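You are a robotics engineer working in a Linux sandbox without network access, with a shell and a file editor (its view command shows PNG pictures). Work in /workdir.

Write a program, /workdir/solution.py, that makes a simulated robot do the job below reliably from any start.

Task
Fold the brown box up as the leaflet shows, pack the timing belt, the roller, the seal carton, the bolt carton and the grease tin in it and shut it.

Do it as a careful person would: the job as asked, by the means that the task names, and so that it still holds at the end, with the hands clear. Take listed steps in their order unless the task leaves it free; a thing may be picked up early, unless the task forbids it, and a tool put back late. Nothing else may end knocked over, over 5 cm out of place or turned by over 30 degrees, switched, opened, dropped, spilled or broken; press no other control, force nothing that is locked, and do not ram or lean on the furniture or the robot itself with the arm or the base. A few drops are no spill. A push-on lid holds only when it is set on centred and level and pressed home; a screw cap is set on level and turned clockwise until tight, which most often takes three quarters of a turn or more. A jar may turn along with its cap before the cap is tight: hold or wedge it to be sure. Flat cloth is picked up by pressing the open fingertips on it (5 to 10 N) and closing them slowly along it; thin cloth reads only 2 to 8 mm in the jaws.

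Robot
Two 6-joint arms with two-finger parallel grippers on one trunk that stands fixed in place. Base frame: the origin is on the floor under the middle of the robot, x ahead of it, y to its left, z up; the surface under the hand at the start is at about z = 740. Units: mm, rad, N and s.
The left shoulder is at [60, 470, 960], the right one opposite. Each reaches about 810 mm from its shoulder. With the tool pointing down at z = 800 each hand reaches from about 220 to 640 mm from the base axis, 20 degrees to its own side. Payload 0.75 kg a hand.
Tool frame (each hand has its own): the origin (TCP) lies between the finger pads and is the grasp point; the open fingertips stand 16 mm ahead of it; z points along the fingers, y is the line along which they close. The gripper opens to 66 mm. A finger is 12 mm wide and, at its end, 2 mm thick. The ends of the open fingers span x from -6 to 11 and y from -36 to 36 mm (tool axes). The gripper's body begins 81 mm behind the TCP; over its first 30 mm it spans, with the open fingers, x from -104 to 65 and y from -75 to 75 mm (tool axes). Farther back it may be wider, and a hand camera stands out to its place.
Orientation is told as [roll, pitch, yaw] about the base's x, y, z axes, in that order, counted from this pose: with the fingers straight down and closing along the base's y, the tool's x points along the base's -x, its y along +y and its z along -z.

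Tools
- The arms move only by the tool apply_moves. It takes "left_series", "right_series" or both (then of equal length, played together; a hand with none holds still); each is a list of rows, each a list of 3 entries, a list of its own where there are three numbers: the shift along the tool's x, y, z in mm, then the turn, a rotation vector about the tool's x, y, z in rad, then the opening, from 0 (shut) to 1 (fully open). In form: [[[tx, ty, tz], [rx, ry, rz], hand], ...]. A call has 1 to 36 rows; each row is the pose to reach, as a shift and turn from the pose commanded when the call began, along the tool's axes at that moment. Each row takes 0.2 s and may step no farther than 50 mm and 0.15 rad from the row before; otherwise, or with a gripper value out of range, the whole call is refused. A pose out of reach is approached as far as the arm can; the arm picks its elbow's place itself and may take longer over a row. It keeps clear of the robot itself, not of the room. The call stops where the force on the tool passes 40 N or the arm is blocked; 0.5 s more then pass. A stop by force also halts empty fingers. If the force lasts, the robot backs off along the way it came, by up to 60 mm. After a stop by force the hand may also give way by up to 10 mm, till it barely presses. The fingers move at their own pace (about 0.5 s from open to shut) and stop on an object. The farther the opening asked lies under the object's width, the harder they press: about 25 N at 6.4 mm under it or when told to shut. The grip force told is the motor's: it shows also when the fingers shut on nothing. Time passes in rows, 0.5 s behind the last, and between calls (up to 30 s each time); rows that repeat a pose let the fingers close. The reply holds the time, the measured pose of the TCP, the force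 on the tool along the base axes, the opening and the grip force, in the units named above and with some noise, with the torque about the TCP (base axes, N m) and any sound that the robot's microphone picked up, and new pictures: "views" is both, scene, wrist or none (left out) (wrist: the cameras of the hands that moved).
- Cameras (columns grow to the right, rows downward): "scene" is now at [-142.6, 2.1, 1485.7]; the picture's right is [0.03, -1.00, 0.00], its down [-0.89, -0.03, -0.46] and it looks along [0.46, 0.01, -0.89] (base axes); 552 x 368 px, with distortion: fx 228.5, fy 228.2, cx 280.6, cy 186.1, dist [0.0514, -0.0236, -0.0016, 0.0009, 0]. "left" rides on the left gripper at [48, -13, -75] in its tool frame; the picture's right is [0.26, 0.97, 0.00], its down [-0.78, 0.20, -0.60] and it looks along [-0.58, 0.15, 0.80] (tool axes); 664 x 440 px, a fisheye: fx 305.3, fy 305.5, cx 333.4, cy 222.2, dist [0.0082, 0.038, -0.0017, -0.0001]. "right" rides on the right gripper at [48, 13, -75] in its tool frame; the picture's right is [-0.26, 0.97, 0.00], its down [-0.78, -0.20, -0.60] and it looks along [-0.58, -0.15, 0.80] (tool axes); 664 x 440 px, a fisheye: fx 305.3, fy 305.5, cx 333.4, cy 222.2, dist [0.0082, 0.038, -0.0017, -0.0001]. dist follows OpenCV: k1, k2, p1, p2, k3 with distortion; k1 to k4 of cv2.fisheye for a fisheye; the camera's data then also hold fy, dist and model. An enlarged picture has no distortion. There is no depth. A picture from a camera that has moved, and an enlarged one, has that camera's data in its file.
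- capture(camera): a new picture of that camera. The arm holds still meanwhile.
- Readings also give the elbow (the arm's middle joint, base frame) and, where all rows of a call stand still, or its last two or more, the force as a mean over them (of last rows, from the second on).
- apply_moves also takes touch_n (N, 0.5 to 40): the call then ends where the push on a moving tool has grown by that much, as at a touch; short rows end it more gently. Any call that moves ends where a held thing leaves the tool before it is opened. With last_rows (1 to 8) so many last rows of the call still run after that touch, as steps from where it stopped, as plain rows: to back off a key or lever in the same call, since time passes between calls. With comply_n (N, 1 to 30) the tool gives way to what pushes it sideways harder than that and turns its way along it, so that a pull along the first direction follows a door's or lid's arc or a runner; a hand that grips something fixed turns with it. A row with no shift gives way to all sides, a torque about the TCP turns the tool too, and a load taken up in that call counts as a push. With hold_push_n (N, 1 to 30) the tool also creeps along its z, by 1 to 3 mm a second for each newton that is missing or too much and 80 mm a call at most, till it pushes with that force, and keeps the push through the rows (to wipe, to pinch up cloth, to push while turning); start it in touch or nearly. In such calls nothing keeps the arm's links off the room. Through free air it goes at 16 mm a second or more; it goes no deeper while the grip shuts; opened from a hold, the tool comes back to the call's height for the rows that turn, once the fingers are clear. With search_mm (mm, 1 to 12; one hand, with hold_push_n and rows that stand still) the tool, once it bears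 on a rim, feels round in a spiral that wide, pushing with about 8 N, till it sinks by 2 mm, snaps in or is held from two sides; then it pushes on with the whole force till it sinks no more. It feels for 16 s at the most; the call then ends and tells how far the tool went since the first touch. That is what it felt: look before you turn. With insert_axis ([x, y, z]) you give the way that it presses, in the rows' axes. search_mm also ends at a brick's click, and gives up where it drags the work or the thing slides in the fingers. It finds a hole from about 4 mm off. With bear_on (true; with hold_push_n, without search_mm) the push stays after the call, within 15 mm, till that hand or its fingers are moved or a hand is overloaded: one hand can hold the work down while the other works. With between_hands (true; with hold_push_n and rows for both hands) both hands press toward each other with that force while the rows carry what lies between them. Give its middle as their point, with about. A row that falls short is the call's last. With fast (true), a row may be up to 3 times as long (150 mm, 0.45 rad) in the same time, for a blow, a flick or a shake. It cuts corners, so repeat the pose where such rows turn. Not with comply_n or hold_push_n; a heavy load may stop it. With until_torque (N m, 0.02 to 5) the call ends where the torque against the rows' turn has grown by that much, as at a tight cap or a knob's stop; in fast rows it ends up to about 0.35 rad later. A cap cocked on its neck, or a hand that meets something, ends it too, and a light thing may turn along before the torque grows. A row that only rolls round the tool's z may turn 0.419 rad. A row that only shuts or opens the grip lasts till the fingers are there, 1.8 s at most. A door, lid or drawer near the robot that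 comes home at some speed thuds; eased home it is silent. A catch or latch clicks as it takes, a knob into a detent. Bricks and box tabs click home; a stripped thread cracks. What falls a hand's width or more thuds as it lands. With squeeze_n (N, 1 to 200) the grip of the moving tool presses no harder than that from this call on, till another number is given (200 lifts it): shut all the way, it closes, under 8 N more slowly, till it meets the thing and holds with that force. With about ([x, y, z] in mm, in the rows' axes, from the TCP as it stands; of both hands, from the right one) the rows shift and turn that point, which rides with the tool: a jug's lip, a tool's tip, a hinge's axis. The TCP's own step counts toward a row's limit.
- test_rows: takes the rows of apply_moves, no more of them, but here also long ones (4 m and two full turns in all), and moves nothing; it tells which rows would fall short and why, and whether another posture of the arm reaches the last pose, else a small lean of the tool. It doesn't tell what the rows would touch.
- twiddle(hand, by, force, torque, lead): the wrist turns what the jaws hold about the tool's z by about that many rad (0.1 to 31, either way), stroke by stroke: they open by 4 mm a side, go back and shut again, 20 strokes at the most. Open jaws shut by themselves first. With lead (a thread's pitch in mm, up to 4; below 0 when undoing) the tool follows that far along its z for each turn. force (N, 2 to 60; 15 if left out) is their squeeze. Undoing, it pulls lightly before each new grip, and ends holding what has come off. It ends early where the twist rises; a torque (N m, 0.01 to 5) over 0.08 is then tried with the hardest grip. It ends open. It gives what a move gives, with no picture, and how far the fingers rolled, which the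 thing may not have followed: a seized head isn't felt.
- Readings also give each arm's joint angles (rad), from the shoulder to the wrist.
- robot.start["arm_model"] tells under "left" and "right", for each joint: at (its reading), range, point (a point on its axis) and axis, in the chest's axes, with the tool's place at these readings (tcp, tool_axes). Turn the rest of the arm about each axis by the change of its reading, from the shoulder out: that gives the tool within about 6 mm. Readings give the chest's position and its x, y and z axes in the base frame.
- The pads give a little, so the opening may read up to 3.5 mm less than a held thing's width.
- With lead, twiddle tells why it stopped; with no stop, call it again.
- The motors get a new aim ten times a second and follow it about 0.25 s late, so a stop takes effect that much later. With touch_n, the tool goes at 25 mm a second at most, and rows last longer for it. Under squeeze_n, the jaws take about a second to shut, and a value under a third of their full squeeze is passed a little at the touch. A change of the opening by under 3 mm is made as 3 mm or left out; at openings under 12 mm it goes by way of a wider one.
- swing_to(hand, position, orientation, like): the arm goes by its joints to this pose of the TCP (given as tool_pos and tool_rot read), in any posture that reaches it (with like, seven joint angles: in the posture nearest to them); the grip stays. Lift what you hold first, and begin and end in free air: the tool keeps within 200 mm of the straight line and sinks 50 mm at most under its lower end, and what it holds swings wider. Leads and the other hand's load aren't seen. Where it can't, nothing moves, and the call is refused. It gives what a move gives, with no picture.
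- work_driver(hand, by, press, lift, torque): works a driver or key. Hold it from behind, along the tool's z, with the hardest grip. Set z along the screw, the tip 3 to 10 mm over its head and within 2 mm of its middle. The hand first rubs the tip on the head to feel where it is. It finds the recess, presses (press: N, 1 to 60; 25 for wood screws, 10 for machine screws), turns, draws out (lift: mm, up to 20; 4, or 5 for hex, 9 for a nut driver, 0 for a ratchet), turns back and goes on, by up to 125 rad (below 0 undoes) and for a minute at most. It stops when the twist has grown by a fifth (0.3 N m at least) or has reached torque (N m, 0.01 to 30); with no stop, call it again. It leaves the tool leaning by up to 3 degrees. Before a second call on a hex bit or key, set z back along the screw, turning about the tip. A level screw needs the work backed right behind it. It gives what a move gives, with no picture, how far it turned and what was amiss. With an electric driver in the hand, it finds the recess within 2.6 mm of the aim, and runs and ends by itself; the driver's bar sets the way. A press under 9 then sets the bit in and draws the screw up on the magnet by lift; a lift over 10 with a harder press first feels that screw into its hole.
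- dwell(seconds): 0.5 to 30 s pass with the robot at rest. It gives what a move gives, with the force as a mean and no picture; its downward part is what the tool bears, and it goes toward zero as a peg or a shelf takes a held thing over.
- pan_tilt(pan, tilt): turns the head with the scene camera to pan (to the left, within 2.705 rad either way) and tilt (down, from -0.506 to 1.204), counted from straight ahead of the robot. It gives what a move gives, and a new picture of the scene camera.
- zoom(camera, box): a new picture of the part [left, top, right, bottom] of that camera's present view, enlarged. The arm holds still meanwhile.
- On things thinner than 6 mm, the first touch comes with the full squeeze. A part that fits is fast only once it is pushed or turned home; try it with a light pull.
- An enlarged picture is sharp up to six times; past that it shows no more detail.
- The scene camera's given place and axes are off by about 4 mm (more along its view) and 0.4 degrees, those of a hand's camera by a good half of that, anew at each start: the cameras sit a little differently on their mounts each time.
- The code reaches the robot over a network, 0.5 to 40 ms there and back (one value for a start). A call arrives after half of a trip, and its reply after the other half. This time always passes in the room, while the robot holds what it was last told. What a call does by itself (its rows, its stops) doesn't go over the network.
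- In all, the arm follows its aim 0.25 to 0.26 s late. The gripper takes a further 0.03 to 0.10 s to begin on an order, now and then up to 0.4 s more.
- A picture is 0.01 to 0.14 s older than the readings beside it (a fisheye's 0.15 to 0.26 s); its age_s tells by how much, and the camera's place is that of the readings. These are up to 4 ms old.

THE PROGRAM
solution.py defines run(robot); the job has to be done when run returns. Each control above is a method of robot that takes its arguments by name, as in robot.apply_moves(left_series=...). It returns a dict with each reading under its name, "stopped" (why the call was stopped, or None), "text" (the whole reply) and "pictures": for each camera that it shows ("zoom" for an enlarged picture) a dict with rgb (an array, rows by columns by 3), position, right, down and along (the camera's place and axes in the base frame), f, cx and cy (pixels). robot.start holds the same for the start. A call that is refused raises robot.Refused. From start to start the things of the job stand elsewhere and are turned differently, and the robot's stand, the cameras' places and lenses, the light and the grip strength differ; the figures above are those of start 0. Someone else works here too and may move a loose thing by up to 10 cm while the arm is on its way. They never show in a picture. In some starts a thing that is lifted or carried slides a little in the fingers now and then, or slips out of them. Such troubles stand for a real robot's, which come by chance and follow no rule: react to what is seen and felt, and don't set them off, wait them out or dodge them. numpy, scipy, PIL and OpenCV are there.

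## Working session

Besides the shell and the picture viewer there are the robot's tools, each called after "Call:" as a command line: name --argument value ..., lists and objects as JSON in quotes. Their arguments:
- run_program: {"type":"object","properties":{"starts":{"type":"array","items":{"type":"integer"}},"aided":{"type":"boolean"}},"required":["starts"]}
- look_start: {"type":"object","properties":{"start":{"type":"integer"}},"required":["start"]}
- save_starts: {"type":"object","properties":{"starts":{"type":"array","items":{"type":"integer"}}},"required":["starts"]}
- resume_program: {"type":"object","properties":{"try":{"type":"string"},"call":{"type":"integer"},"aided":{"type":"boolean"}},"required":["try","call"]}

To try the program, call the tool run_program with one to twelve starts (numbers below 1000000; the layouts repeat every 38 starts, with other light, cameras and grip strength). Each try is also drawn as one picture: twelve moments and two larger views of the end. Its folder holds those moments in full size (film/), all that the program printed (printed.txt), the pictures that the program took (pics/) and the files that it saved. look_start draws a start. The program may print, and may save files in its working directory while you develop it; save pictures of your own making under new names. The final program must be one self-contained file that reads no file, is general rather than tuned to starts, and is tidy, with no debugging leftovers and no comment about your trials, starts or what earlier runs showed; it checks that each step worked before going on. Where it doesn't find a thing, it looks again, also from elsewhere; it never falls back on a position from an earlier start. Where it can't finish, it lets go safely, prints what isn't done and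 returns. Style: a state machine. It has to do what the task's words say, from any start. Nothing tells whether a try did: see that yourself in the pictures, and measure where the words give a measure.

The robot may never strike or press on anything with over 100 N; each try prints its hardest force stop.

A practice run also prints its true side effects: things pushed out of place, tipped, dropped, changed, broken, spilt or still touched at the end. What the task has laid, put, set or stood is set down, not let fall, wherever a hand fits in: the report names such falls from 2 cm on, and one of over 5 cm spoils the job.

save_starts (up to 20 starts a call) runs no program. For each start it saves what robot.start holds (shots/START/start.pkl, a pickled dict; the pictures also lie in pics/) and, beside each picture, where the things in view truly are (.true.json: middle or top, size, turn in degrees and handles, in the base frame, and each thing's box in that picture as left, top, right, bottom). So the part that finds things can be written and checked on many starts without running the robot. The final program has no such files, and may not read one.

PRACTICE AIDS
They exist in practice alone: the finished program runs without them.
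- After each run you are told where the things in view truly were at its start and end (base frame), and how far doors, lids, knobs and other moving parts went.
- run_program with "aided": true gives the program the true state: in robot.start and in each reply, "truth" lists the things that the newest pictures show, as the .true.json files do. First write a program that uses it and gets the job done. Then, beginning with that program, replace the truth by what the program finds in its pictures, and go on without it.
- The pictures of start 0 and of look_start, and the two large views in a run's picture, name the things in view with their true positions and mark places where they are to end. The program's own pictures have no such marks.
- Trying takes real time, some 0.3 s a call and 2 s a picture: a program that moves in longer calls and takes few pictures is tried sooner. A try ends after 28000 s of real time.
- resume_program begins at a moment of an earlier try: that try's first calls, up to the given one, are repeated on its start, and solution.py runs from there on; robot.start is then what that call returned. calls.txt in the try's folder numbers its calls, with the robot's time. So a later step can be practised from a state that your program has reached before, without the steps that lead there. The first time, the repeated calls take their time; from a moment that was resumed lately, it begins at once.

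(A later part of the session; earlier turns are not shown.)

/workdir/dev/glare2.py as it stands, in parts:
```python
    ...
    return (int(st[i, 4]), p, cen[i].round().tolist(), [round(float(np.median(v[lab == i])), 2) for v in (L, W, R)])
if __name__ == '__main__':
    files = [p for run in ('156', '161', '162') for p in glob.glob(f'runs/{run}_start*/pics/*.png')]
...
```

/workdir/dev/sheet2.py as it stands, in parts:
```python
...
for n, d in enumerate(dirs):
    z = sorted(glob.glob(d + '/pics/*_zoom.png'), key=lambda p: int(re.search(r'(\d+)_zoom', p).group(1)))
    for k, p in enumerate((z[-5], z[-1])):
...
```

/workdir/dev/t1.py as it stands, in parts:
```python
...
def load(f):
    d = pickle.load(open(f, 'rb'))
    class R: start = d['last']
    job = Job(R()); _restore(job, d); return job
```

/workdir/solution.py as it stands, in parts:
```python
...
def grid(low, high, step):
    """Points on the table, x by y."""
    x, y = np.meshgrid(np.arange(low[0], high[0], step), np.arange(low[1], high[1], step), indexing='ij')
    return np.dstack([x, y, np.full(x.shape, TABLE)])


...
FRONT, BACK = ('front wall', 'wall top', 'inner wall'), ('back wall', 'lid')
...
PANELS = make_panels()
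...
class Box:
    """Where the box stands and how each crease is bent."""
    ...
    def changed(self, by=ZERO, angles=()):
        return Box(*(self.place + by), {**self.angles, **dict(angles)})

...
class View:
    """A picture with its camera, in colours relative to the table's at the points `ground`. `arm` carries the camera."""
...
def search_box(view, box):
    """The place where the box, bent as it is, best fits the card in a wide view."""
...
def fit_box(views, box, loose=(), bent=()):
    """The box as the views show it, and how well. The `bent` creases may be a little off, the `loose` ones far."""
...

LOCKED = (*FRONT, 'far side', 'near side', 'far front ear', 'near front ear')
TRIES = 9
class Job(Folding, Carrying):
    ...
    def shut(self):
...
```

```bash
cd /workdir && sed -n 1,147p src/p4_bench.py; grep -n "def fit_box" -B2 -A62 src/p3_vision.py; cat dev/build.sh; cat dev/dbg.py
```

```text
# ------------------------------------------------------------------------------------------- the bench

WORK_LOW, WORK_HIGH = np.array([215, -700]), np.array([840, 640])
ANYWHERE = WORK_LOW[1], WORK_HIGH[1]
HEAD_POSES = (0.0, 0.95), (0.1, 0.87), (-0.1, 1.03)     # pan and tilt
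TABLE_TOP = block((0, -1500, 600), (1500, 1500, TABLE))


class Bench:
    """What is known about the table and the things on it, and the ways of looking at them."""

    def __init__(self, body):
        self.body = body
        self.errors = {'scene': np.zeros(6), 'left': np.zeros(12), 'right': np.zeros(12)}
        self.overview = self.box = self.leaflet = self.floor_plan = None
        self.edge, self.ends = PLATFORM_EDGE, ANYWHERE     # the table's front edge; where its bare part ends in y
        self.ground = grid((230, -480), (800, 560), 6)     # points that show the table's colour
        self.furniture = [*OWN_BODY, block((520, -1500, 600), (1500, 1500, 1100))]
        self.items, self.bent, self.doubted, self.agreement = {}, set(), ZERO, 0

    def solids(self, box=False):
        """The furniture and the items, and on request the table and the box."""
        solids = self.furniture + [item.solid() for item in self.items.values()]
        return Solids(solids + ([TABLE_TOP, *self.box.solids()] if box else []))

    # ---- pictures

    def view(self, picture, arm=None):
        return View(picture, self.errors[arm.name if arm else 'scene'], self.ground, self.body.arms, arm)

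    def zoom(self, points):
        """An enlarged view of these points from the head."""
        pixels, size = self.overview.pixels(np.array(points, float)), self.overview.free.shape[::-1]
        frame = np.r_[np.maximum(pixels.min(0) - 4, 0), np.minimum(pixels.max(0) + 4, size)]
        return self.view(self.body.robot.zoom(camera='scene', box=frame.astype(int).tolist())['pictures']['zoom'])

    def zoom_table(self, low, high):
        return self.zoom(list(product((low[0], high[0]), (low[1], high[1]), (TABLE, TABLE + 30))))

    def zoom_box(self):
        corners = np.vstack(self.box.corners())
        return self.zoom([*corners, *(self.box.at(x, y, 0) for x in (-200, 200) for y in (-260, 430))])

    def wrist(self, arm):
        arm.wait(0.4, views='wrist')
        return self.view(self.body.last['pictures'][arm.name], arm)

    # ---- the room

    def survey(self, misses):
        """Find the leaflet, the blank, the items and the free parts of the table. After a miss, look from elsewhere."""
        pan, tilt = HEAD_POSES[misses % len(HEAD_POSES)]
        self.overview = self.view(self.body.robot.pan_tilt(pan=pan, tilt=tilt)['pictures']['scene'])
        view = self.zoom_table((180, -450), (760, 450))
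        self.box, agreement = fit_box([view], search_box(view, Box(400, -80, 0)))
        if agreement < (0.9 if misses < len(HEAD_POSES) else 0.8):
            raise Trouble('the blank is not in view')
        self.leaflet, self.ends = find_leaflet(view), ANYWHERE
        self.find_items()
        self.map_table()

    def map_table(self):
        """Find the table's front edge, its bare parts and the furniture round it."""
        plan = Patch(self.overview, (200, -800), (900, 800), 4, is_table)
        things = plan.cover(self.box.corners() + [item.corners() for item in self.items.values()])
        plan.marked |= cv2.dilate(things, np.ones((7, 7))) > 0
        self.floor_plan, (foot, middle) = plan, self.leaflet
        x, y = plan.ground[:, 0, 0], plan.ground[0, :, 1]
        off_table = plan.marked[:, (y > -350) & (y < 450)].mean(1) < 0.85
        self.edge = x[off_table & (x > 236) & (x < 280)].max(initial=PLATFORM_EDGE) + 10
        bare = plan.marked[(x > max(foot - 330, 280)) & (x < foot + 120)].mean(0)
        right = y[(y < -400) & (bare < 0.5)].max(initial=-800)
        left = y[(y > middle + 350) & (bare < 0.85)].min(initial=800)
        self.ends, self.ground = (right, left), grid((230, right + 20), (800, left), 6)
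        self.furniture = [
            *OWN_BODY,
            block((0, -215, 0), (60, 215, 310), pitch(np.radians(26)), np.array([foot, middle, TABLE])),
            block((foot + 40, middle - 215, TABLE), (foot + 300, middle + 215, TABLE + 80)),
            block((foot + 260, -1500, 0), (1500, 1500, 2000)),
            block((0, -1500, 0), (1500, min(right - 90, -620), 970)),
            block((250, left, 0), (1500, 1500, TABLE + 35)),
            block((foot - 120, left + 100, 0), (1500, 1500, TABLE + 320))]

    def spot(self, view, names=KINDS, low=WORK_LOW, high=WORK_HIGH, keen=False):
        """Note the items that a view shows; returns their names. A keen look also finds half-hidden and fallen ones."""
        sheet = np.r_[self.leaflet, TABLE] + [(x, y, z) for x, z in ((0, 0), (135, 280)) for y in (-205, 205)]
        walls = [corners for corners in self.box.corners() if corners[:, 2].max() > TABLE + 10]
        guesses, found = [(UPRIGHT, [], 0.6, 0)], []     # stance, what may hide it, least share in view, handicap
        view.nearest = self.edge - 10
        low, high = ((x, np.clip(y, *self.ends)) for x, y in (low, high))
        if keen:
            guesses += [(UPRIGHT, walls, 0.4, 0.08), (ON_SIDE, walls, 0.7, 0.15), (ON_END, walls, 0.7, 0.16)]
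            for name in self.items.keys() - set(names):
                view.hide(self.items[name].corners())
        for name in names:
            seen = [(fit - handicap, item) for *guess, handicap in guesses
                    for fit, item in sightings(view, name, low, high, sheet, *guess)]
            if keen and not seen and name in BARE_MARKS:
                seen = list(rim_sightings(view, name, low, high))
                view.confine(self.box.origin + prism('oblong', 194, 170, 0, 30) @ self.box.axes.T)
                seen += sightings(view, name, low, high, sheet, ON_LID, walls, 0.4)
            if seen:
                item = self.items[name] = max(seen, key=lambda entry: entry[0])[1]
                item.foot += self.in_box(item) * CARD * (view.place - item.foot) / (view.place[2] - TABLE)
                if abs(item.foot[1] - self.leaflet[1]) < 205:     # what seems to be in the leaflet leans on it
                    item.foot[0] -= max(0, item.outline()[:, 0].max() - self.leaflet[0])
                found.append(name)
        return found

    def find_items(self, names=KINDS, keen=False):
        """Look over the table from the head, part by part, until these items are found; returns the missing ones."""
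        missing = list(names)
        parts = [(WORK_LOW, (WORK_HIGH[0], -150)), ((WORK_LOW[0], 100), WORK_HIGH), ((200, -300), (700, 300))]
        if len(missing) == 1 and missing[0] in self.items:
            foot = self.items[missing[0]].foot[:2]
            parts.insert(0, (foot - 150, foot + 150))
        for low, high in parts:
            if missing:
                found = self.spot(self.zoom_table(low, high), missing, keen=keen)
                missing = [name for name in missing if name not in found]
        return missing

    def on_table(self, item):
        """Whether there is table all round an item."""
        plan = self.floor_plan
        cells = np.int32((item.outline(18) - plan.ground[0, 0, :2]) / plan.step)
        return bool(np.all((cells >= 0) & (cells < plan.marked.shape)) and plan.marked[tuple(cells.T)].all())

    def wall_gap(self, item):
        """How far an item keeps from the walls, inside the box."""
        flat = self.box.local(item.corners())[:, :2]
        return min((flat - (-100, -83.5)).min(), ((100, 90) - flat).min())

    def in_box(self, item):
        return self.wall_gap(item) > -6

    def contents(self):
        return [item for item in self.items.values() if self.in_box(item)]

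    # ---- the box

    def emptied(self, view):
        """The view with what lies in the box blanked out."""
        for item in self.contents():
            view.hide(item.corners(3))
        return view

268-
269-
270:def fit_box(views, box, loose=(), bent=()):
271-    """The box as the views show it, and how well. The `bent` creases may be a little off, the `loose` ones far."""
272-    patches, expected = [box_patch(view, box, 70, 2) for view in views], box.angles
273-
274-    def score(trial):
275-        corners = trial.corners()
276-        return (sum(patch.score(corners) for patch in patches)
277-                - 0.05 * sum((trial.angles[name] - expected[name]) ** 2 for name in loose))
278-
279-    for chain, steps in (FRONT, (10, 18, 15)), (BACK, (10, 10)):
280-        if set(chain) <= set(loose):
281-            shapes = product(*(range(0, 91, step) for step in steps))
282-            box = max((box.changed(angles=zip(chain, shape)) for shape in shapes), key=score)
283-    for _ in range(2):
284-        for name in loose:
285-            angles = np.arange(-48 if 'ear' in name else 0, 113, 4)
286-            box = max((box.changed(angles={name: angle}) for angle in angles), key=score)
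287-        box = box.changed(climb(lambda by: score(box.changed(by)), ZERO, (4, 4, 0.02)))
288-    names = [name for name in PANELS if name in loose or name in bent]
289-    spread = np.r_[5, 5, 0.02, [8 if name in loose else 1.5 for name in names]]
290-
291-    def varied(x):
292-        return box.changed(x[:3], {name: box.angles[name] + by for name, by in zip(names, x[3:])})
293-
294-    change = np.zeros(len(spread))
295-    for reach in (8, 5, 3):
296-        edges = [view.edges(varied(change), reach) for view in views]
297-        change = estimate(lambda x: misfit(varied(x), views, edges), spread, reach / 4, change)
298-    box = varied(change)
299-    return box, patches[0].agreement(box.corners())[0]
300-
301-
302-def fit_cameras(views, box):
303-    """The errors of all cameras and joints that make these views of the flat blank agree, and the blank's place."""
304-    hand = [3] * 3 + [0.004] * 3 + [0.01, 0.01, 0.01, 0.03, 0.03, 0.1]
305-    spread = np.r_[15, 15, 0.02, [4] * 3, [0.007] * 3, hand, hand]
306-
307-    def apply(x):
308-        errors = {'scene': x[3:9], 'left': x[9:21], 'right': x[21:]}
309-        for view in views:
310-            view.correct(errors[view.name])
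311-        return box.changed(x[:3]), errors
312-
313-    change = np.zeros(len(spread))
314-    for reach in (40, 28, 18, 11, 7, 4, 3):
315-        edges = [view.edges(apply(change)[0], reach if view.arm else min(reach, 8)) for view in views]
316-        change = estimate(lambda x: misfit(apply(x)[0], views, edges), spread, reach / 3, change)
317-    box, errors = apply(change)
318-    for name in errors:
319-        good = sum((abs(misfit(box, [view], [e])) < 1.5).sum() for view, e in zip(views, edges) if view.name == name)
320-        if good < (100 if name == 'scene' else 400):
321-            raise Trouble(f'the {name} camera\'s pictures of the blank do not fit together')
322-    return box, errors
323-
324-
325-def item_patch(view, low, high, step, mark, walls):
326-    """Where an item's colour is, or may be behind `walls`; a band's colour counts only between two parts of that."""
327-    patch = Patch(view, low, high, step, mark.test)
328-
329-    def bridged(reach):
330-        far_off = cv2.distanceTransform(np.uint8(~patch.marked), cv2.DIST_L2, 5) > reach / step
331-        return cv2.distanceTransform(np.uint8(~far_off), cv2.DIST_L2, 5) > reach / step
332-
cd /workdir; for f in src/p*.py; do python3 -c "import sys; print(open(sys.argv[1]).read().rstrip()+'\n\n')" $f; done | python3 -c "import sys; print(sys.stdin.read().rstrip())" > solution.py
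if [ "$1" != final ]; then cat dev/dbg.py >> solution.py; [ -n "$1" ] && echo "$1" >> solution.py; fi
python3 -c "import runpy; runpy.run_path('solution.py')"


# ======== debug add-on
import pickle as _pk, glob as _gl, time as _tm, sys as _sys
np.set_printoptions(precision=1, suppress=True, linewidth=200)
_SEEN = {}; _N = [0]; _LOOKS = []; _JOB = []
STOP_AT = None
def _tn(n):
    n = n.replace('near', 'left').replace('far', 'right').replace('wing', 'lid wing')
    return 'brown box ' + ('lid flap' if n == 'flap' else n)
def _short(n): return ''.join(w[0] for w in n.split()) if n not in ('flap','far wing') else {'flap':'flap','far wing':'fwg'}[n]
class _R:
    def __init__(s, r): s.r = r; s.start = r.start; s.Refused = r.Refused; s.now = {}; s.clock = r.start['clock']; s.note(r.start)
    def note(s, rep):
        s.now = {t['name']: t for t in rep.get('truth', [])}; _SEEN.update(s.now); s.clock = rep.get('clock', s.clock)
    def __getattr__(s, k):
        def call(**kw):
            rep = getattr(s.r, k)(**kw); _N[0] += 1; s.note(rep)
            if k == 'apply_moves' and globals().get('FILM') and _N[0] >= FILM: s.note(s.r.zoom(camera='scene', box=[130, 90, 400, 290])); _N[0] += 1
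            if k == 'apply_moves':
                for l in rep['text'].split('\n'):
                    if l.startswith(('stopped', 'heard')) or 'out of reach' in l: print(f'   NOTE[{_N[0]}]', l.replace('; the commanded pose is now the measured one','').replace(' (the readings are from after the stop)','')[:200], _where())
            return rep
        return call
def _where():
    f = _sys._getframe(); out = []
    while f:
        if f.f_code.co_name not in ('_where','call','play','_play','move','run','attempt','_attempt','<module>','_run_code','_run_module_as_main','_w'): out.append(f'{f.f_code.co_name}:{f.f_lineno}')
        f = f.f_back
    return ' '.join(out[:3])
def _true_box(now):
    if 'brown box' not in now: return None
    c = now['brown box']; A = [(0, 0)]; P = [c['centre'][:2]]
    for n, p in (('left side', (-101.5, 0)), ('right side', (101.5, 0)), ('front wall', (0, -91.6)), ('back wall', (0, 91.6))):
        if 'brown box ' + n in now: A.append(p); P.append(now['brown box ' + n]['pivot'][:2])
    A = np.array(A, float); P = np.array(P, float); a = A - A.mean(0); p = P - P.mean(0); y0 = np.radians(c['yaw'])
    y = np.arctan2((a[:, 0] * p[:, 1] - a[:, 1] * p[:, 0]).sum() + 3000 * np.sin(y0), (a * p).sum() + 3000 * np.cos(y0))
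    return np.r_[P.mean(0) - yaw(y)[:2, :2] @ A.mean(0), y]
def _angs(names=None):
    now = _JOB[0].body.robot.now
    return ' '.join(f"{_short(n)}={now[_tn(n)]['now']:.0f}" for n in (names or PANELS) if _tn(n) in now and 'now' in now[_tn(n)] and (names or abs(now[_tn(n)]['now']) > 1.5))
_fit = fit_box; _LAST = {}
def fit_box(views, box, loose=(), bent=()):
    out = _fit(views, box, loose, bent); _LAST.update(views=views, box=box, loose=tuple(loose), bent=tuple(bent), q=out[1]); return out
_look = Bench.look; _vinit = View.__init__
def _vi(s, picture, *a):
    _vinit(s, picture, *a); s.rgb = picture['rgb']; s.gain = None
View.__init__ = _vi
def look(s, *loose, arm=None):
    before = s.box
    try: return _look(s, *loose, arm=arm)
    finally:
        r = s.body.robot; tb = _true_box(_SEEN); b = s.box; k = len(_LOOKS); _LOOKS.append(0)
        tr = {n: _SEEN[_tn(n)]['now'] for n in PANELS if 'now' in _SEEN.get(_tn(n), {})}
        show = [n for n in PANELS if n in loose or abs(b.angles[n] - tr.get(n, b.angles[n])) > 6]
        print(f'  look{k}[{_N[0]}] {arm.name[0] if arm else "s"} q={_LAST["q"]:.2f} at', b.place * (1, 1, 57.3), 'err', None if tb is None else (b.place - tb) * (1, 1, 57.3),
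              *[f'{_short(n)}={b.angles[n]:.0f}/{tr.get(n, np.nan):.0f}' for n in show])
        V = [dict(name=v.name, rgb=cv2.imencode('.png', v.rgb)[1], place=v.place, axes=v.axes, focal=v.focal, centre=v.centre, lens=v.lens, free=cv2.imencode('.png', np.uint8(v.free))[1]) for v in _LAST['views']]
        _pk.dump(dict(views=V, place=before.place, angles=before.angles, loose=loose, bent=_LAST['bent'], true=(tb, tr), got=(b.place, b.angles)), open(f'look{k:03d}.pkl', 'wb'))
Bench.look = look
_spot = Bench.spot
def spot(s, view, names=KINDS, *a, **k):
    found = _spot(s, view, names, *a, **k)
    if len(names) == 1:
        n = list(names)[0]; t = _SEEN.get(n)
        print(f'  spot {view.name[0]}{"K" * bool(k.get("keen"))} {n}', *([f'STANCE{s.items[n].stance}/{t and t.get("tilt")}'] if found and (s.items[n].stance or t and t.get('tilt')) else []), *((s.items[n].foot, None if t is None else np.r_[s.items[n].foot[:2] - t['centre'][:2], (np.degrees(s.items[n].turn) - t['yaw'] + 45) % 90 - 45]) if found else ('MISSING', t and (t['centre'], t.get('tilt')))))
    return found
Bench.spot = spot
def _wrap(cls, name, show):
    f = getattr(cls, name)
    def _w(s, *a, **k):
        out = f(s, *a, **k); print(f'  {name}[{_N[0]}]', show(s, out, *a, **k)); return out
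    setattr(cls, name, _w)
_wrap(Carrying, 'plan', lambda s, o, item, goals: (item.name, round(o[0], 2), o[1] and o[1].name, o[2] and tuple(o[2]), o[3] and o[3].foot))
for _n in ('spread', 'swing_lid', 'tuck_flap', 'lift_lid', 'roll_front', 'shove_front', 'lock_front', 'seat_front'): _wrap(Folding, _n, lambda s, o, arm=None, *a, **k: f'w={(arm or s.right).width:.1f} ' + _angs())
_wrap(Hands, 'drag', lambda s, o, goal: goal.place)
_wrap(Carrying, 'tug', lambda s, o, item, b: item.foot)
_wrap(Bench, 'map_table', lambda s, o: (s.leaflet, s.edge, np.array(s.ends), [(b.centre + b.half * (1, 1, 1))[1].round() for b in s.furniture[-3:-2]], [(b.centre - b.half)[1].round() for b in s.furniture[-2:-1]], {k[:4]: v.foot[:2].round().tolist() for k, v in s.items.items()}, {k: np.r_[e[:3], np.degrees(e[6:])] for k, e in s.errors.items() if e.any()}))
_play0 = Body.play
def _play(s, plans, **o):
    want = {a: rows[-1] for a, rows in plans.items()}
    try: return _play0(s, plans, **o)
    finally:
        out = [f'{_N[0]} {_where()}']
        for a in s.arms:
            row = want.get(a, a.row); P, A = a.forward(row.joints)[:2]; w = P + A @ fingertip(0)
            if a in want or row.push.any(): out.append(f"| {a.name[0]}{'*' if a in want else ' '} at {(w - (0, 0, TABLE)).round()} err {(a.tip() - w).round(1)} push {row.push.round()} F {np.array(s.last[a.name + '_ft_force']).round()} w {a.width:.1f}/{row.opening:.0f} g {s.last[a.name + '_grasp_force']:.0f}")
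        with open('moves.txt', 'a') as f: f.write(' '.join(out) + ' # ' + _angs() + '\n')
Body.play = _play
def _state(job):
    b = job.bench; plain = lambda v: {k: x for k, x in v.__dict__.items() if k not in ('view', 'body', 'kind')}
    return dict(arms=[dict(offsets=a.offsets, sent=a.sent, row=tuple(a.row)) for a in job.body.arms], todo=list(job.todo), errors=b.errors, bent=set(b.bent), leaflet=b.leaflet, edge=b.edge, ends=b.ends, ground=b.ground,
                box=b.box and (b.box.place, b.box.angles), furniture=[tuple(x) for x in b.furniture], items=[(i.name, i.foot, i.turn, i.stance) for i in b.items.values()],
                overview=b.overview and {k: v for k, v in plain(b.overview).items() if k not in ('colours', 'rgb')}, plan=b.floor_plan and plain(b.floor_plan), last={k: v for k, v in job.body.last.items() if k != 'pictures'}, n=_N[0], seen=dict(_SEEN))
def _restore(job, d):
    b = job.bench
    for a, x in zip(job.body.arms, d['arms']): a.offsets, a.sent, a.row = x['offsets'], x['sent'], Row(*x['row'])
    job.todo = [s for s in job.states if list(job.states).index(s) >= list(job.states).index(globals().get('FROM') or d['todo'][0])]
    b.errors, b.bent, b.leaflet = d['errors'], d['bent'], d['leaflet']; b.box = Box(*d['box'][0], d['box'][1]); b.furniture = [Solid(*x) for x in d['furniture']]; b.ends, b.ground = d['ends'], d['ground']
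    b.items = {i[0]: Item(*i) for i in d['items']}; b.overview = View.__new__(View); b.overview.nearest = 0; b.overview.__dict__.update(d['overview']); b.floor_plan = Patch.__new__(Patch); b.floor_plan.__dict__.update(d['plan'])
    job.body.last = d['last']; _N[0] = d['n']; _SEEN.update(d['seen']); b.edge = d.get('edge') or (262 if d['leaflet'][0] > 650 else 195)
_attempt0 = Job.attempt
def _attempt(s, state):
    s.right.wait(0.2); L = s.body.last
    print(f'== {state} @call {_N[0]} t={L["clock"]:.0f}')
    _pk.dump(_state(s), open(f"st_{L['clock']:.1f}_{L['right_tool_pos'][0]:.0f}.pkl", 'wb'))
    if state == STOP_AT or sum(s.failures.values()) >= MAX_FAIL: return 'end'
    return _attempt0(s, state)
Job.attempt = _attempt
MAX_FAIL = 4
def run(robot):
    r = _R(robot); job = Job(r); _JOB.append(job)
    if r.clock > 1:
        fs = sorted(_gl.glob(f'/workdir/runs/{globals().get("RUN", "")}*/st_*.pkl'), key=lambda f: (-abs(float(f.split('st_')[1].split('_')[0]) - r.clock), f)); _restore(job, _pk.load(open(fs[-1], 'rb'))); print('restored', fs[-1], r.clock)
    if globals().get('RESYNC'):
        for a in job.body.arms:
            P = np.array([280., -a.sign * 500, 1036]); job.body.last = r.swing_to(hand=a.name, position=P.tolist(), orientation=[0, 0, 0]); a.sent = P, FINGERS_DOWN
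            a.row = a.row._replace(joints=a.joints(), push=ZERO)
    try: (globals().get('EXP') or Job.run)(job)
    finally: print('final', _angs()); print(' ' * 2500)
_anchor0 = Arm.anchor
def _anchor(s):
    e = lambda a: (a.tip() - a.forward(a.row.joints)[0] - a.axes @ fingertip(0)).round(1)
    before = e(s), e(s.other), s.other.force.round(), s.body.last['clock']
    _anchor0(s)
    print(f'  anchor[{_N[0]}] {s.name} err {before[0]} -> {e(s)} other {before[1]} -> {e(s.other)} F {before[2]} -> {s.other.force.round()} w {s.width} dt {s.body.last["clock"] - before[3]:.1f}', _where())
Arm.anchor = _anchor
```

```bash
cd /workdir && grep -n "^class View" -A48 src/p3_vision.py; grep -n "^class Box" -A30 src/p1_model.py; grep -n "def agreement" -A16 src/p3_vision.py; grep -n "def search_box" -A16 src/p3_vision.py; cat dev/lidstat.py | head -30
```

```text
73:class View:
74-    """A picture with its camera, in colours relative to the table's at the points `ground`. `arm` carries the camera."""
75-
76-    def __init__(self, picture, errors, ground, arms, arm):
77-        self.arm, self.name, self.nearest = arm, arm.name if arm else 'scene', 0
78-        self.focal = np.array([picture['f'], picture.get('fy', picture['f'])])
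79-        self.centre, self.lens = np.array([picture['cx'], picture['cy']]), picture.get('dist', np.zeros(5))
80-        u, _, v = np.linalg.svd(np.column_stack([picture['right'], picture['down'], picture['along']]))
81-        self.given = np.array(picture['position'], float), u @ v
82-        if arm:
83-            self.joints = arm.joints() - arm.offsets
84-            place, axes = arm.forward(self.joints)[:2]
85-            self.given = (self.given[0] - place) @ axes, axes.T @ self.given[1]
86-        self.correct(errors)
87-        self.free = self.unhidden(picture['rgb'].shape[:2], [other for other in arms if other is not arm])
88-        self.colours = cv2.GaussianBlur(picture['rgb'].astype(np.float32), (0, 0), 0.6)
89-        self.colours = unclipped(self.colours / self.table_colour(ground), self.colours > CLIPPED)
90-
91-    def correct(self, errors):
92-        """Place the camera. The errors are its shift and turn, and for a hand's camera the joints' zero errors."""
93-        self.place, self.axes = self.given[0] + errors[:3], rotation(errors[3:6]) @ self.given[1]
94-        if self.arm:
95-            place, axes = self.arm.forward(self.joints + errors[6:])[:2]
96-            self.place, self.axes = place + axes @ self.place, axes @ self.axes
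97-
98-    def pixels(self, points):
99-        seen, k = (points - self.place) @ self.axes, self.lens
100-        if self.arm:
101-            radius = np.hypot(seen[..., :1], seen[..., 1:2]) + 1e-9
102-            angle = np.arctan2(radius, seen[..., 2:])
103-            flat = seen[..., :2] / radius * angle * np.polyval([*k[::-1], 1], angle ** 2)
104-        else:
105-            flat = seen[..., :2] / np.maximum(seen[..., 2:], 1)
106-            flat = flat * np.polyval([k[4], k[1], k[0], 1], np.minimum((flat ** 2).sum(-1, keepdims=True), 3))
107-        return flat * self.focal + self.centre
108-
109-    def flatten(self, points):
110-        """Where the rays through these points meet the table."""
111-        rays = points - self.place
112-        return self.place[:2] + rays[..., :2] * (TABLE - self.place[2]) / np.minimum(rays[..., 2:], -10)
113-
114-    def unhidden(self, shape, arms):
115-        free = np.ones(shape, np.float32)
116-        if self.arm:
117-            free[:] = 0
118-            cv2.circle(free, tuple(self.centre.astype(int).tolist()), int(1.05 * self.focal[0]), 1, -1)
119-            for finger in OWN_FINGERS:
120-                cv2.fillPoly(free, [np.int32(finger * self.focal * (self.arm.sign, 1) + self.centre)], 0)
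121-        ring = heading(np.arange(0, 360, 36)).T
200:class Box:
201-    """Where the box stands and how each crease is bent."""
202-
203-    def __init__(self, x, y, turn, angles=None):
204-        self.place = np.array([x, y, turn], float)
205-        self.angles = dict(angles or dict.fromkeys(PANELS, 0.0))
206-
207-    @property
208-    def axes(self):
209-        return yaw(self.place[2])
210-
211-    @property
212-    def origin(self):
213-        return np.r_[self.place[:2], TABLE]
214-
215-    def at(self, *point):
216-        return self.origin + self.axes @ np.array(point, float)
217-
218-    def local(self, point):
219-        return (point - self.origin) @ self.axes
220-
221-    def tool(self, closing, lean=ZERO):
222-        return self.axes @ tool_axes(closing, lean)
223-
224-    def changed(self, by=ZERO, angles=()):
225-        return Box(*(self.place + by), {**self.angles, **dict(angles)})
226-
227-    def frames(self):
228-        """For each panel the turn and shift that take its flat coordinates to the base frame."""
229-        frames = {None: (self.axes, self.origin)}
230-        for name, panel in PANELS.items():
235:    def agreement(self, bodies, in_front=()):
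236-        """The share of the bodies' outline and of the colour near it that is common to both, and the share in view."""
237-        cover = self.cover(bodies, in_front)
238-        near = cv2.dilate(cover, np.ones((1 + 2 * round(12 / self.step),) * 2, np.uint8)) > 0
239-        seen = (cover > 0) & self.known
240-        return (seen & self.marked).sum() / max(1, (seen | near & self.marked).sum()), seen.sum() / max(1, cover.sum())
241-
242-    def blobs(self, smallest):
243-        """Masks of the coloured regions of at least this area, with their print and holes filled."""
244-        closed = cv2.morphologyEx(np.uint8(self.marked), cv2.MORPH_CLOSE, np.ones((1 + 2 * round(3 / self.step),) * 2))
245-        for contour in cv2.findContours(closed, cv2.RETR_EXTERNAL, cv2.CHAIN_APPROX_SIMPLE)[0]:
246-            if cv2.contourArea(cv2.convexHull(contour)) * self.step ** 2 > smallest:
247-                yield cv2.fillConvexPoly(np.zeros_like(closed), cv2.convexHull(contour), 1) > 0
248-
249-
250-def box_patch(view, box, margin, step):
251-    shadows = view.flatten(np.vstack(box.corners()))
256:def search_box(view, box):
257-    """The place where the box, bent as it is, best fits the card in a wide view."""
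258-    patch, best = box_patch(view, box, 320, 4), []
259-    for turn in np.radians(np.arange(-48, 49, 4)):
260-        turned = box.changed((0, 0, turn - box.place[2]))
261-        cover = patch.cover(turned.corners())
262-        shape = 1.5 * np.float32(cover) - 0.5 * cv2.dilate(cover, np.ones((9, 9)))
263-        anchor = np.int32((box.place[:2] - patch.ground[0, 0, :2]) / 4)
264-        scores = cv2.filter2D(patch.votes, -1, shape, anchor=tuple(anchor[::-1].tolist()), borderType=cv2.BORDER_CONSTANT)
265-        cell = np.unravel_index(scores.argmax(), scores.shape)
266-        best.append((scores.max(), turned.changed(np.r_[(cell - anchor) * 4, 0])))
267-    return max(best, key=lambda entry: entry[0])[1]
268-
269-
270-def fit_box(views, box, loose=(), bent=()):
271-    """The box as the views show it, and how well. The `bent` creases may be a little off, the `loose` ones far."""
272-    patches, expected = [box_patch(view, box, 70, 2) for view in views], box.angles
import sys,glob,pickle,re
for run in sorted(glob.glob('/workdir/runs/'+sys.argv[1])):
    txt=open(run+'/printed.txt').read()
    out=[]
    for st in ('raise the far wing','pack the timing belt','shut the box'):
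        m=re.search(r'== '+st+r'.*?look(\d+)\[',txt,re.S)
        if m:
            tr=pickle.load(open(f'{run}/look{int(m.group(1)):03d}.pkl','rb'))['true'][1]
            out.append(' '.join(f'{tr.get(n,0):.1f}' for n in ('far side','far wing','near side','near wing')))
    print(run.split('/')[-1],*out,sep=' | ')
```

```bash
cd /workdir && cat > dev/endcheck.py <<'E'
import runpy, sys, glob, os, json, numpy as np
from PIL import Image
S=runpy.run_path('solution.py'); globals().update({k:v for k,v in S.items() if not k.startswith('__')})
def view(p):
    pic=json.load(open(p.replace('.png','.json'))); pic['rgb']=np.array(Image.open(p).convert('RGB'))
    return View(pic,np.zeros(6),grid((230,-480),(800,560),6),[],None)
def check(p, angles=None):
    v=view(p); shut=Box(375,-15,0,angles or dict.fromkeys(PANELS,90.0))
    bent=set(PANELS)-{*FRONT,'far side','near side','far front ear','near front ear'}
    b,a=fit_box([v],search_box(v,shut),('lid','flap'),bent)
    b,a=fit_box([v],b.changed(angles=shut.angles),('lid','flap'),bent)
    return f"{p[5:]} q={a:.3f} back={b.angles['back wall']:.1f} lid={b.angles['lid']:.1f} sum={b.angles['back wall']+b.angles['lid']:.1f} flap={b.angles['flap']:.0f} at {b.place.round(2)}"
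if __name__=='__main__':
    for n in (1001,1002,1032): print(check(f'runs/177_start221/pics/{n}_zoom.png'))
    for d in sorted(glob.glob('runs/17[67]_start*')):
        z=sorted(glob.glob(d+'/pics/*_zoom.png'),key=lambda p:int(os.path.basename(p).split('_')[0]))
        print(check(z[-1]))
E
python3 dev/endcheck.py
```

```text
Traceback (most recent call last):
  File "/workdir/dev/endcheck.py", line 14, in <module>
    for n in (1001,1002,1032): print(check(f'runs/177_start221/pics/{n}_zoom.png'))
                                     ~~~~~^^^^^^^^^^^^^^^^^^^^^^^^^^^^^^^^^^^^^^^^
  File "/workdir/dev/endcheck.py", line 8, in check
    v=view(p); shut=Box(375,-15,0,angles or dict.fromkeys(PANELS,90.0))
  File "/workdir/dev/endcheck.py", line 6, in view
    return View(pic,np.zeros(6),grid((230,-480),(800,560),6),[],None)
  File "solution.py", line 738, in __init__
    self.free = self.unhidden(picture['rgb'].shape[:2], [other for other in arms if other is not arm])
                ~~~~~~~~~~~~~^^^^^^^^^^^^^^^^^^^^^^^^^^^^^^^^^^^^^^^^^^^^^^^^^^^^^^^^^^^^^^^^^^^^^^^^^
  File "solution.py", line 773, in unhidden
    for *centre, radius in np.vstack([arm.spheres() for arm in arms]):
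                           ~~~~~~~~~^^^^^^^^^^^^^^^^^^^^^^^^^^^^^^^^^
ValueError: need at least one array to concatenate
```

```bash
cd /workdir && sed -i "s/^def view(p):/View.unhidden=lambda s,shape,arms: np.ones(shape,np.float32)\ndef view(p):/" dev/endcheck.py && python3 dev/endcheck.py
```

```text
177_start221/pics/1001_zoom.png q=0.865 back=90.2 lid=113.2 sum=203.4 flap=88 at [ 3.9865e+02 -2.7330e+01 -2.1000e-01]
177_start221/pics/1002_zoom.png q=0.864 back=90.3 lid=114.0 sum=204.3 flap=88 at [ 3.9751e+02 -2.6530e+01 -2.1000e-01]
177_start221/pics/1032_zoom.png q=0.878 back=90.1 lid=112.1 sum=202.2 flap=88 at [ 4.0101e+02 -3.5490e+01 -2.1000e-01]
176_start199/pics/1099_zoom.png q=0.873 back=90.3 lid=116.0 sum=206.4 flap=82 at [ 3.9427e+02 -2.4440e+01 -1.1000e-01]
176_start200/pics/1013_zoom.png q=0.848 back=89.7 lid=111.9 sum=201.7 flap=42 at [ 4.0303e+02 -1.9870e+01 -6.0000e-02]
176_start201/pics/1027_zoom.png q=0.860 back=90.4 lid=113.0 sum=203.4 flap=88 at [ 3.8514e+02 -3.6220e+01 -2.2000e-01]
176_start202/pics/1025_zoom.png q=0.849 back=89.9 lid=113.1 sum=203.0 flap=77 at [ 3.9433e+02 -2.3840e+01 -4.0000e-02]
176_start203/pics/981_zoom.png q=0.888 back=90.0 lid=117.0 sum=207.0 flap=81 at [383.19 -28.36   0.  ]
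176_start204/pics/999_zoom.png q=0.877 back=89.9 lid=110.3 sum=200.2 flap=92 at [ 4.0671e+02 -2.4390e+01 -2.9000e-01]
176_start205/pics/1044_zoom.png q=0.901 back=90.8 lid=65.2 sum=156.0 flap=44 at [431.31 -12.88  -0.  ]
176_start206/pics/1038_zoom.png q=0.863 back=90.3 lid=114.5 sum=204.8 flap=84 at [ 4.0632e+02 -2.5910e+01 -1.9000e-01]
176_start207/pics/1051_zoom.png q=0.844 back=89.9 lid=113.3 sum=203.3 flap=83 at [ 3.8859e+02 -3.1050e+01 -1.2000e-01]
176_start208/pics/1045_zoom.png q=0.861 back=90.2 lid=112.2 sum=202.3 flap=88 at [ 4.0902e+02 -2.7700e+01 -2.1000e-01]
176_start209/pics/984_zoom.png q=0.865 back=90.2 lid=115.6 sum=205.8 flap=81 at [ 3.7995e+02 -2.2480e+01 -1.3000e-01]
176_start210/pics/1017_zoom.png q=0.868 back=90.3 lid=114.8 sum=205.1 flap=84 at [ 3.9597e+02 -2.4970e+01 -1.4000e-01]
177_start211/pics/963_zoom.png q=0.876 back=90.5 lid=109.5 sum=200.0 flap=81 at [ 4.0222e+02 -3.5960e+01 -3.1000e-01]
177_start212/pics/989_zoom.png q=0.875 back=90.5 lid=109.7 sum=200.2 flap=79 at [ 4.0934e+02 -2.9960e+01 -3.1000e-01]
177_start213/pics/1054_zoom.png q=0.859 back=90.2 lid=113.2 sum=203.5 flap=84 at [ 3.9437e+02 -1.9160e+01 -1.7000e-01]
177_start214/pics/1018_zoom.png q=0.863 back=90.4 lid=114.5 sum=204.9 flap=84 at [ 3.9598e+02 -2.5820e+01 -1.8000e-01]
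177_start215/pics/966_zoom.png q=0.861 back=90.3 lid=114.2 sum=204.5 flap=84 at [ 3.9057e+02 -1.9360e+01 -1.8000e-01]
177_start216/pics/982_zoom.png q=0.863 back=90.2 lid=115.6 sum=205.8 flap=82 at [ 3.9065e+02 -2.9680e+01 -1.6000e-01]
177_start217/pics/1050_zoom.png q=0.865 back=90.5 lid=115.2 sum=205.7 flap=84 at [ 3.9748e+02 -3.3990e+01 -1.7000e-01]
177_start218/pics/1032_zoom.png q=0.863 back=90.3 lid=114.4 sum=204.7 flap=84 at [ 3.9265e+02 -3.3980e+01 -1.8000e-01]
177_start219/pics/1003_zoom.png q=0.841 back=90.0 lid=111.8 sum=201.8 flap=32 at [ 3.9926e+02 -1.5110e+01  1.0000e-02]
177_start220/pics/1015_zoom.png q=0.889 back=90.3 lid=116.5 sum=206.7 flap=80 at [ 3.9185e+02 -1.0020e+01 -2.0000e-02]
177_start221/pics/1032_zoom.png q=0.878 back=90.1 lid=112.1 sum=202.2 flap=88 at [ 4.0101e+02 -3.5490e+01 -2.1000e-01]
177_start222/pics/975_zoom.png q=0.884 back=90.6 lid=113.4 sum=203.9 flap=30 at [ 3.7941e+02 -1.8630e+01 -1.0000e-02]
```

```bash
cd /workdir && for d in $(ls -d runs/1[3-7]?_start* | sort); do if grep -q "^final" $d/printed.txt && grep -q "== shut the box" $d/printed.txt; then echo "${d#runs/} $(grep '  look' $d/printed.txt | tail -1 | sed 's/at \[.*\] err//' | cut -c1-150)"; fi; done | tail -70
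```

```text
136_start15   look88[983] s q=0.98  [3.  2.7 0.7] l=90/93 flap=65/87
136_start23   look82[906] s q=0.97  [-2.5 -1.8 -0.3] l=93/93 flap=62/87 nw=96/89
136_start25   look81[924] s q=0.97  [ 7.3 -8.5 -0.8] l=90/93 flap=66/87
136_start39   look84[942] s q=0.97  [-0.5 -3.   0.2] l=90/93 flap=66/86
136_start41   look84[945] s q=0.99  [1.9 2.8 0.6] l=92/93 flap=62/87
136_start46   look84[910] s q=0.99  [-5.1 -2.3  0.6] l=90/93 flap=67/87 nw=96/90
136_start47   look87[981] s q=0.97  [-7.  -0.4  0.1] l=89/93 flap=67/87
136_start53   look84[950] s q=0.96  [4.3 1.2 0.7] l=94/93 flap=59/86
136_start56   look81[917] s q=0.98  [-1.1  6.9  0.9] l=90/93 flap=66/87
136_start61   look88[972] s q=0.98  [-2.7 -2.1 -0.2] l=94/93 flap=59/87 fbe=83/89 nw=97/90
136_start8   look83[911] s q=0.98  [-4.7 -2.9  0.4] l=90/93 flap=66/87 nw=97/90
141_start10   look80[887] s q=0.97  [-0.2  0.6  0.5] l=96/93 flap=88/86
141_start40   look84[961] s q=0.98  [-3.2 -1.3 -0.2] l=94/93 flap=59/87
141_start42   look82[935] s q=0.97  [-6.2 -2.5  0.1] l=90/93 flap=66/87
141_start43   look92[1059] s q=0.97  [-3.4  3.   0.8] l=90/93 flap=65/87
141_start45   look86[987] s q=0.96  [-3.9  3.2  0.7] l=90/93 flap=65/87 fbe=83/89
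141_start49   look86[976] s q=0.96  [-1.2  1.8  0.2] l=88/93 flap=88/87
141_start50   look84[934] s q=0.98  [3.6 0.8 0.2] l=90/93 flap=88/87
141_start51   look82[941] s q=0.97  [4.8 3.7 1.1] l=94/93 flap=59/87
141_start54   look81[911] s q=0.98  [-4.7  1.1  0.3] wt=90/81 iw=90/98 l=92/90 flap=88/90
141_start88   look86[969] s q=0.99  [ 3.6  1.7 -0.1] l=92/93 flap=62/87
143_start44   look9[979] s q=0.99  [-2.4  0.6  0. ] l=90/93 flap=88/87
144_start52   look9[938] s q=0.98  [-2.1 -5.5 -0.8] l=91/93 flap=88/87
145_start48   look81[922] s q=0.97  [-0.5  1.5  0.6] l=90/94 flap=68/86
145_start57   look84[959] s q=0.97  [2.2 1.9 0.5] wt=90/80 iw=90/99 l=92/90 flap=88/90
145_start58   look83[957] s q=0.97  [-2.6 -1.3  0.1] l=90/93 flap=65/87
145_start59   look81[917] s q=0.98  [ 2.6 -4.5 -0.4] l=88/90 flap=70/90
145_start62   look82[917] s q=0.98  [1.5 2.5 0.7] l=90/93 flap=66/87
145_start76   look79[902] s q=0.97  [1.  1.6 0.1] l=92/93 flap=62/87
145_start77   look81[911] s q=0.97  [ 0.  -4.4 -0.2] wt=90/80 iw=90/98 l=88/90 flap=69/90
145_start78   look84[956] s q=0.97  [-2.7 -0.8  0.1] l=89/93 flap=67/87
145_start79   look84[948] s q=0.98  [1.1 2.7 0.4] l=92/93 flap=88/87
145_start80   look85[960] s q=0.97  [-6.5 -2.4  0.1] l=92/93 flap=62/87
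145_start81   look85[980] s q=0.97  [-2.9  3.6  0.7] l=90/93 flap=65/87
145_start82   look82[935] s q=0.99  [-1.   1.   0.6] l=90/93 flap=66/87
151_start83   look83[972] s q=0.97  [-3.1  4.4  0.3] l=92/93 flap=88/87 fbe=83/89
151_start84   look89[1000] s q=0.98  [-4.4 -2.1  0.3] l=89/93 flap=69/87 nw=97/90
151_start86   look81[930] s q=0.97  [0.1 1.  0.8] l=93/93 flap=62/87
151_start87   look85[965] s q=0.98  [-1.4  1.7  0.1] l=93/93 flap=62/87
151_start90   look83[945] s q=0.98  [-1.1 -4.7 -0.4] l=93/93 flap=62/87 fbe=96/89
151_start91   look85[985] s q=0.98  [2.8 0.2 0.4] l=93/93 flap=62/87
152_start100   look82[933] s q=0.99  [1.5 3.3 0.5] l=91/93 flap=88/87
152_start101   look82[933] s q=0.98  [  8.2 -10.5  -0.8] l=97/93 flap=54/87
152_start114   look87[1014] s q=0.97  [1.6 1.  0.3] l=90/93 flap=65/87
152_start115   look81[909] s q=0.97  [-0.7 -5.  -0.1] l=93/93 flap=62/87 nw=96/89
152_start92   look84[948] s q=0.97  [-4.5  2.7  0.5] l=92/93 flap=62/87
152_start93   look86[970] s q=0.98  [2.5 5.4 1. ] l=92/93 flap=62/87 nw=95/89
152_start94   look87[1022] s q=0.96  [-0.9  6.9  0.8] l=93/93 flap=62/87
152_start95   look86[986] s q=0.97  [2.2 2.8 0.5] l=93/93 flap=62/87
152_start96   look85[968] s q=0.97  [-0.7 -1.9  0.3] l=92/93 flap=62/87
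152_start97   look81[925] s q=0.97  [ 1.9 -2.7 -0. ] l=89/93 flap=67/87
152_start98   look81[931] s q=0.98  [-1.2 -1.   0.4] l=92/94 flap=88/86
152_start99   look83[950] s q=0.97  [-2.3 -2.9 -0.3] l=93/93 flap=58/87 nw=99/89
153_start95   look12[1057] s q=0.97  [2.7 3.  0.3] l=90/93 flap=63/87
155_start95   look13[1099] s q=0.97  [2.  3.3 0.3] l=92/93 flap=62/87
157_start116   look86[998] s q=0.94  [-1.9 -1.6  0.1] l=94/93 flap=59/87
157_start126   look84[957] s q=0.98  [3.5 1.4 0.1] l=92/93 flap=62/87
157_start26   look83[962] s q=0.97  [2.  3.7 0.8] l=89/93 flap=67/87 nw=97/90
157_start29   look83[962] s q=0.97  [-5.  -3.5 -0.2] l=93/93 flap=62/87
157_start35   look82[944] s q=0.97  [-2.1 -1.1 -0.1] l=90/93 flap=88/87
157_start36   look81[924] s q=0.97  [0.2 1.1 0.5] l=90/93 flap=65/87 nw=96/90
157_start37   look90[1035] s q=0.97  [ 1.4 -1.   0. ] l=92/94 flap=62/86
157_start74   look83[952] s q=0.95  [1.2 0.9 0.7] l=96/93 flap=88/87 nw=96/90
159_start36   look9[1029] s q=0.97  [0.  1.4 0. ] l=101/93 flap=88/87 nw=96/90
165_start164   look8[1072] s q=0.98  [3.8 0.8 0.5] l=93/93 flap=62/87
172_start150   look10[990] s q=0.97  [0.6 1.5 0.1] l=90/93 flap=66/87 nw=96/89
175_start0   look85[991] s q=0.97  [1.  0.9 0. ] l=90/93 flap=66/87
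175_start1   look81[924] s q=0.97  [-0.4 -1.9  0. ] l=90/93 flap=67/87
175_start188   look80[909] s q=0.95  [1.2 0.6 0.6] l=90/93 flap=67/87 nw=95/89
```

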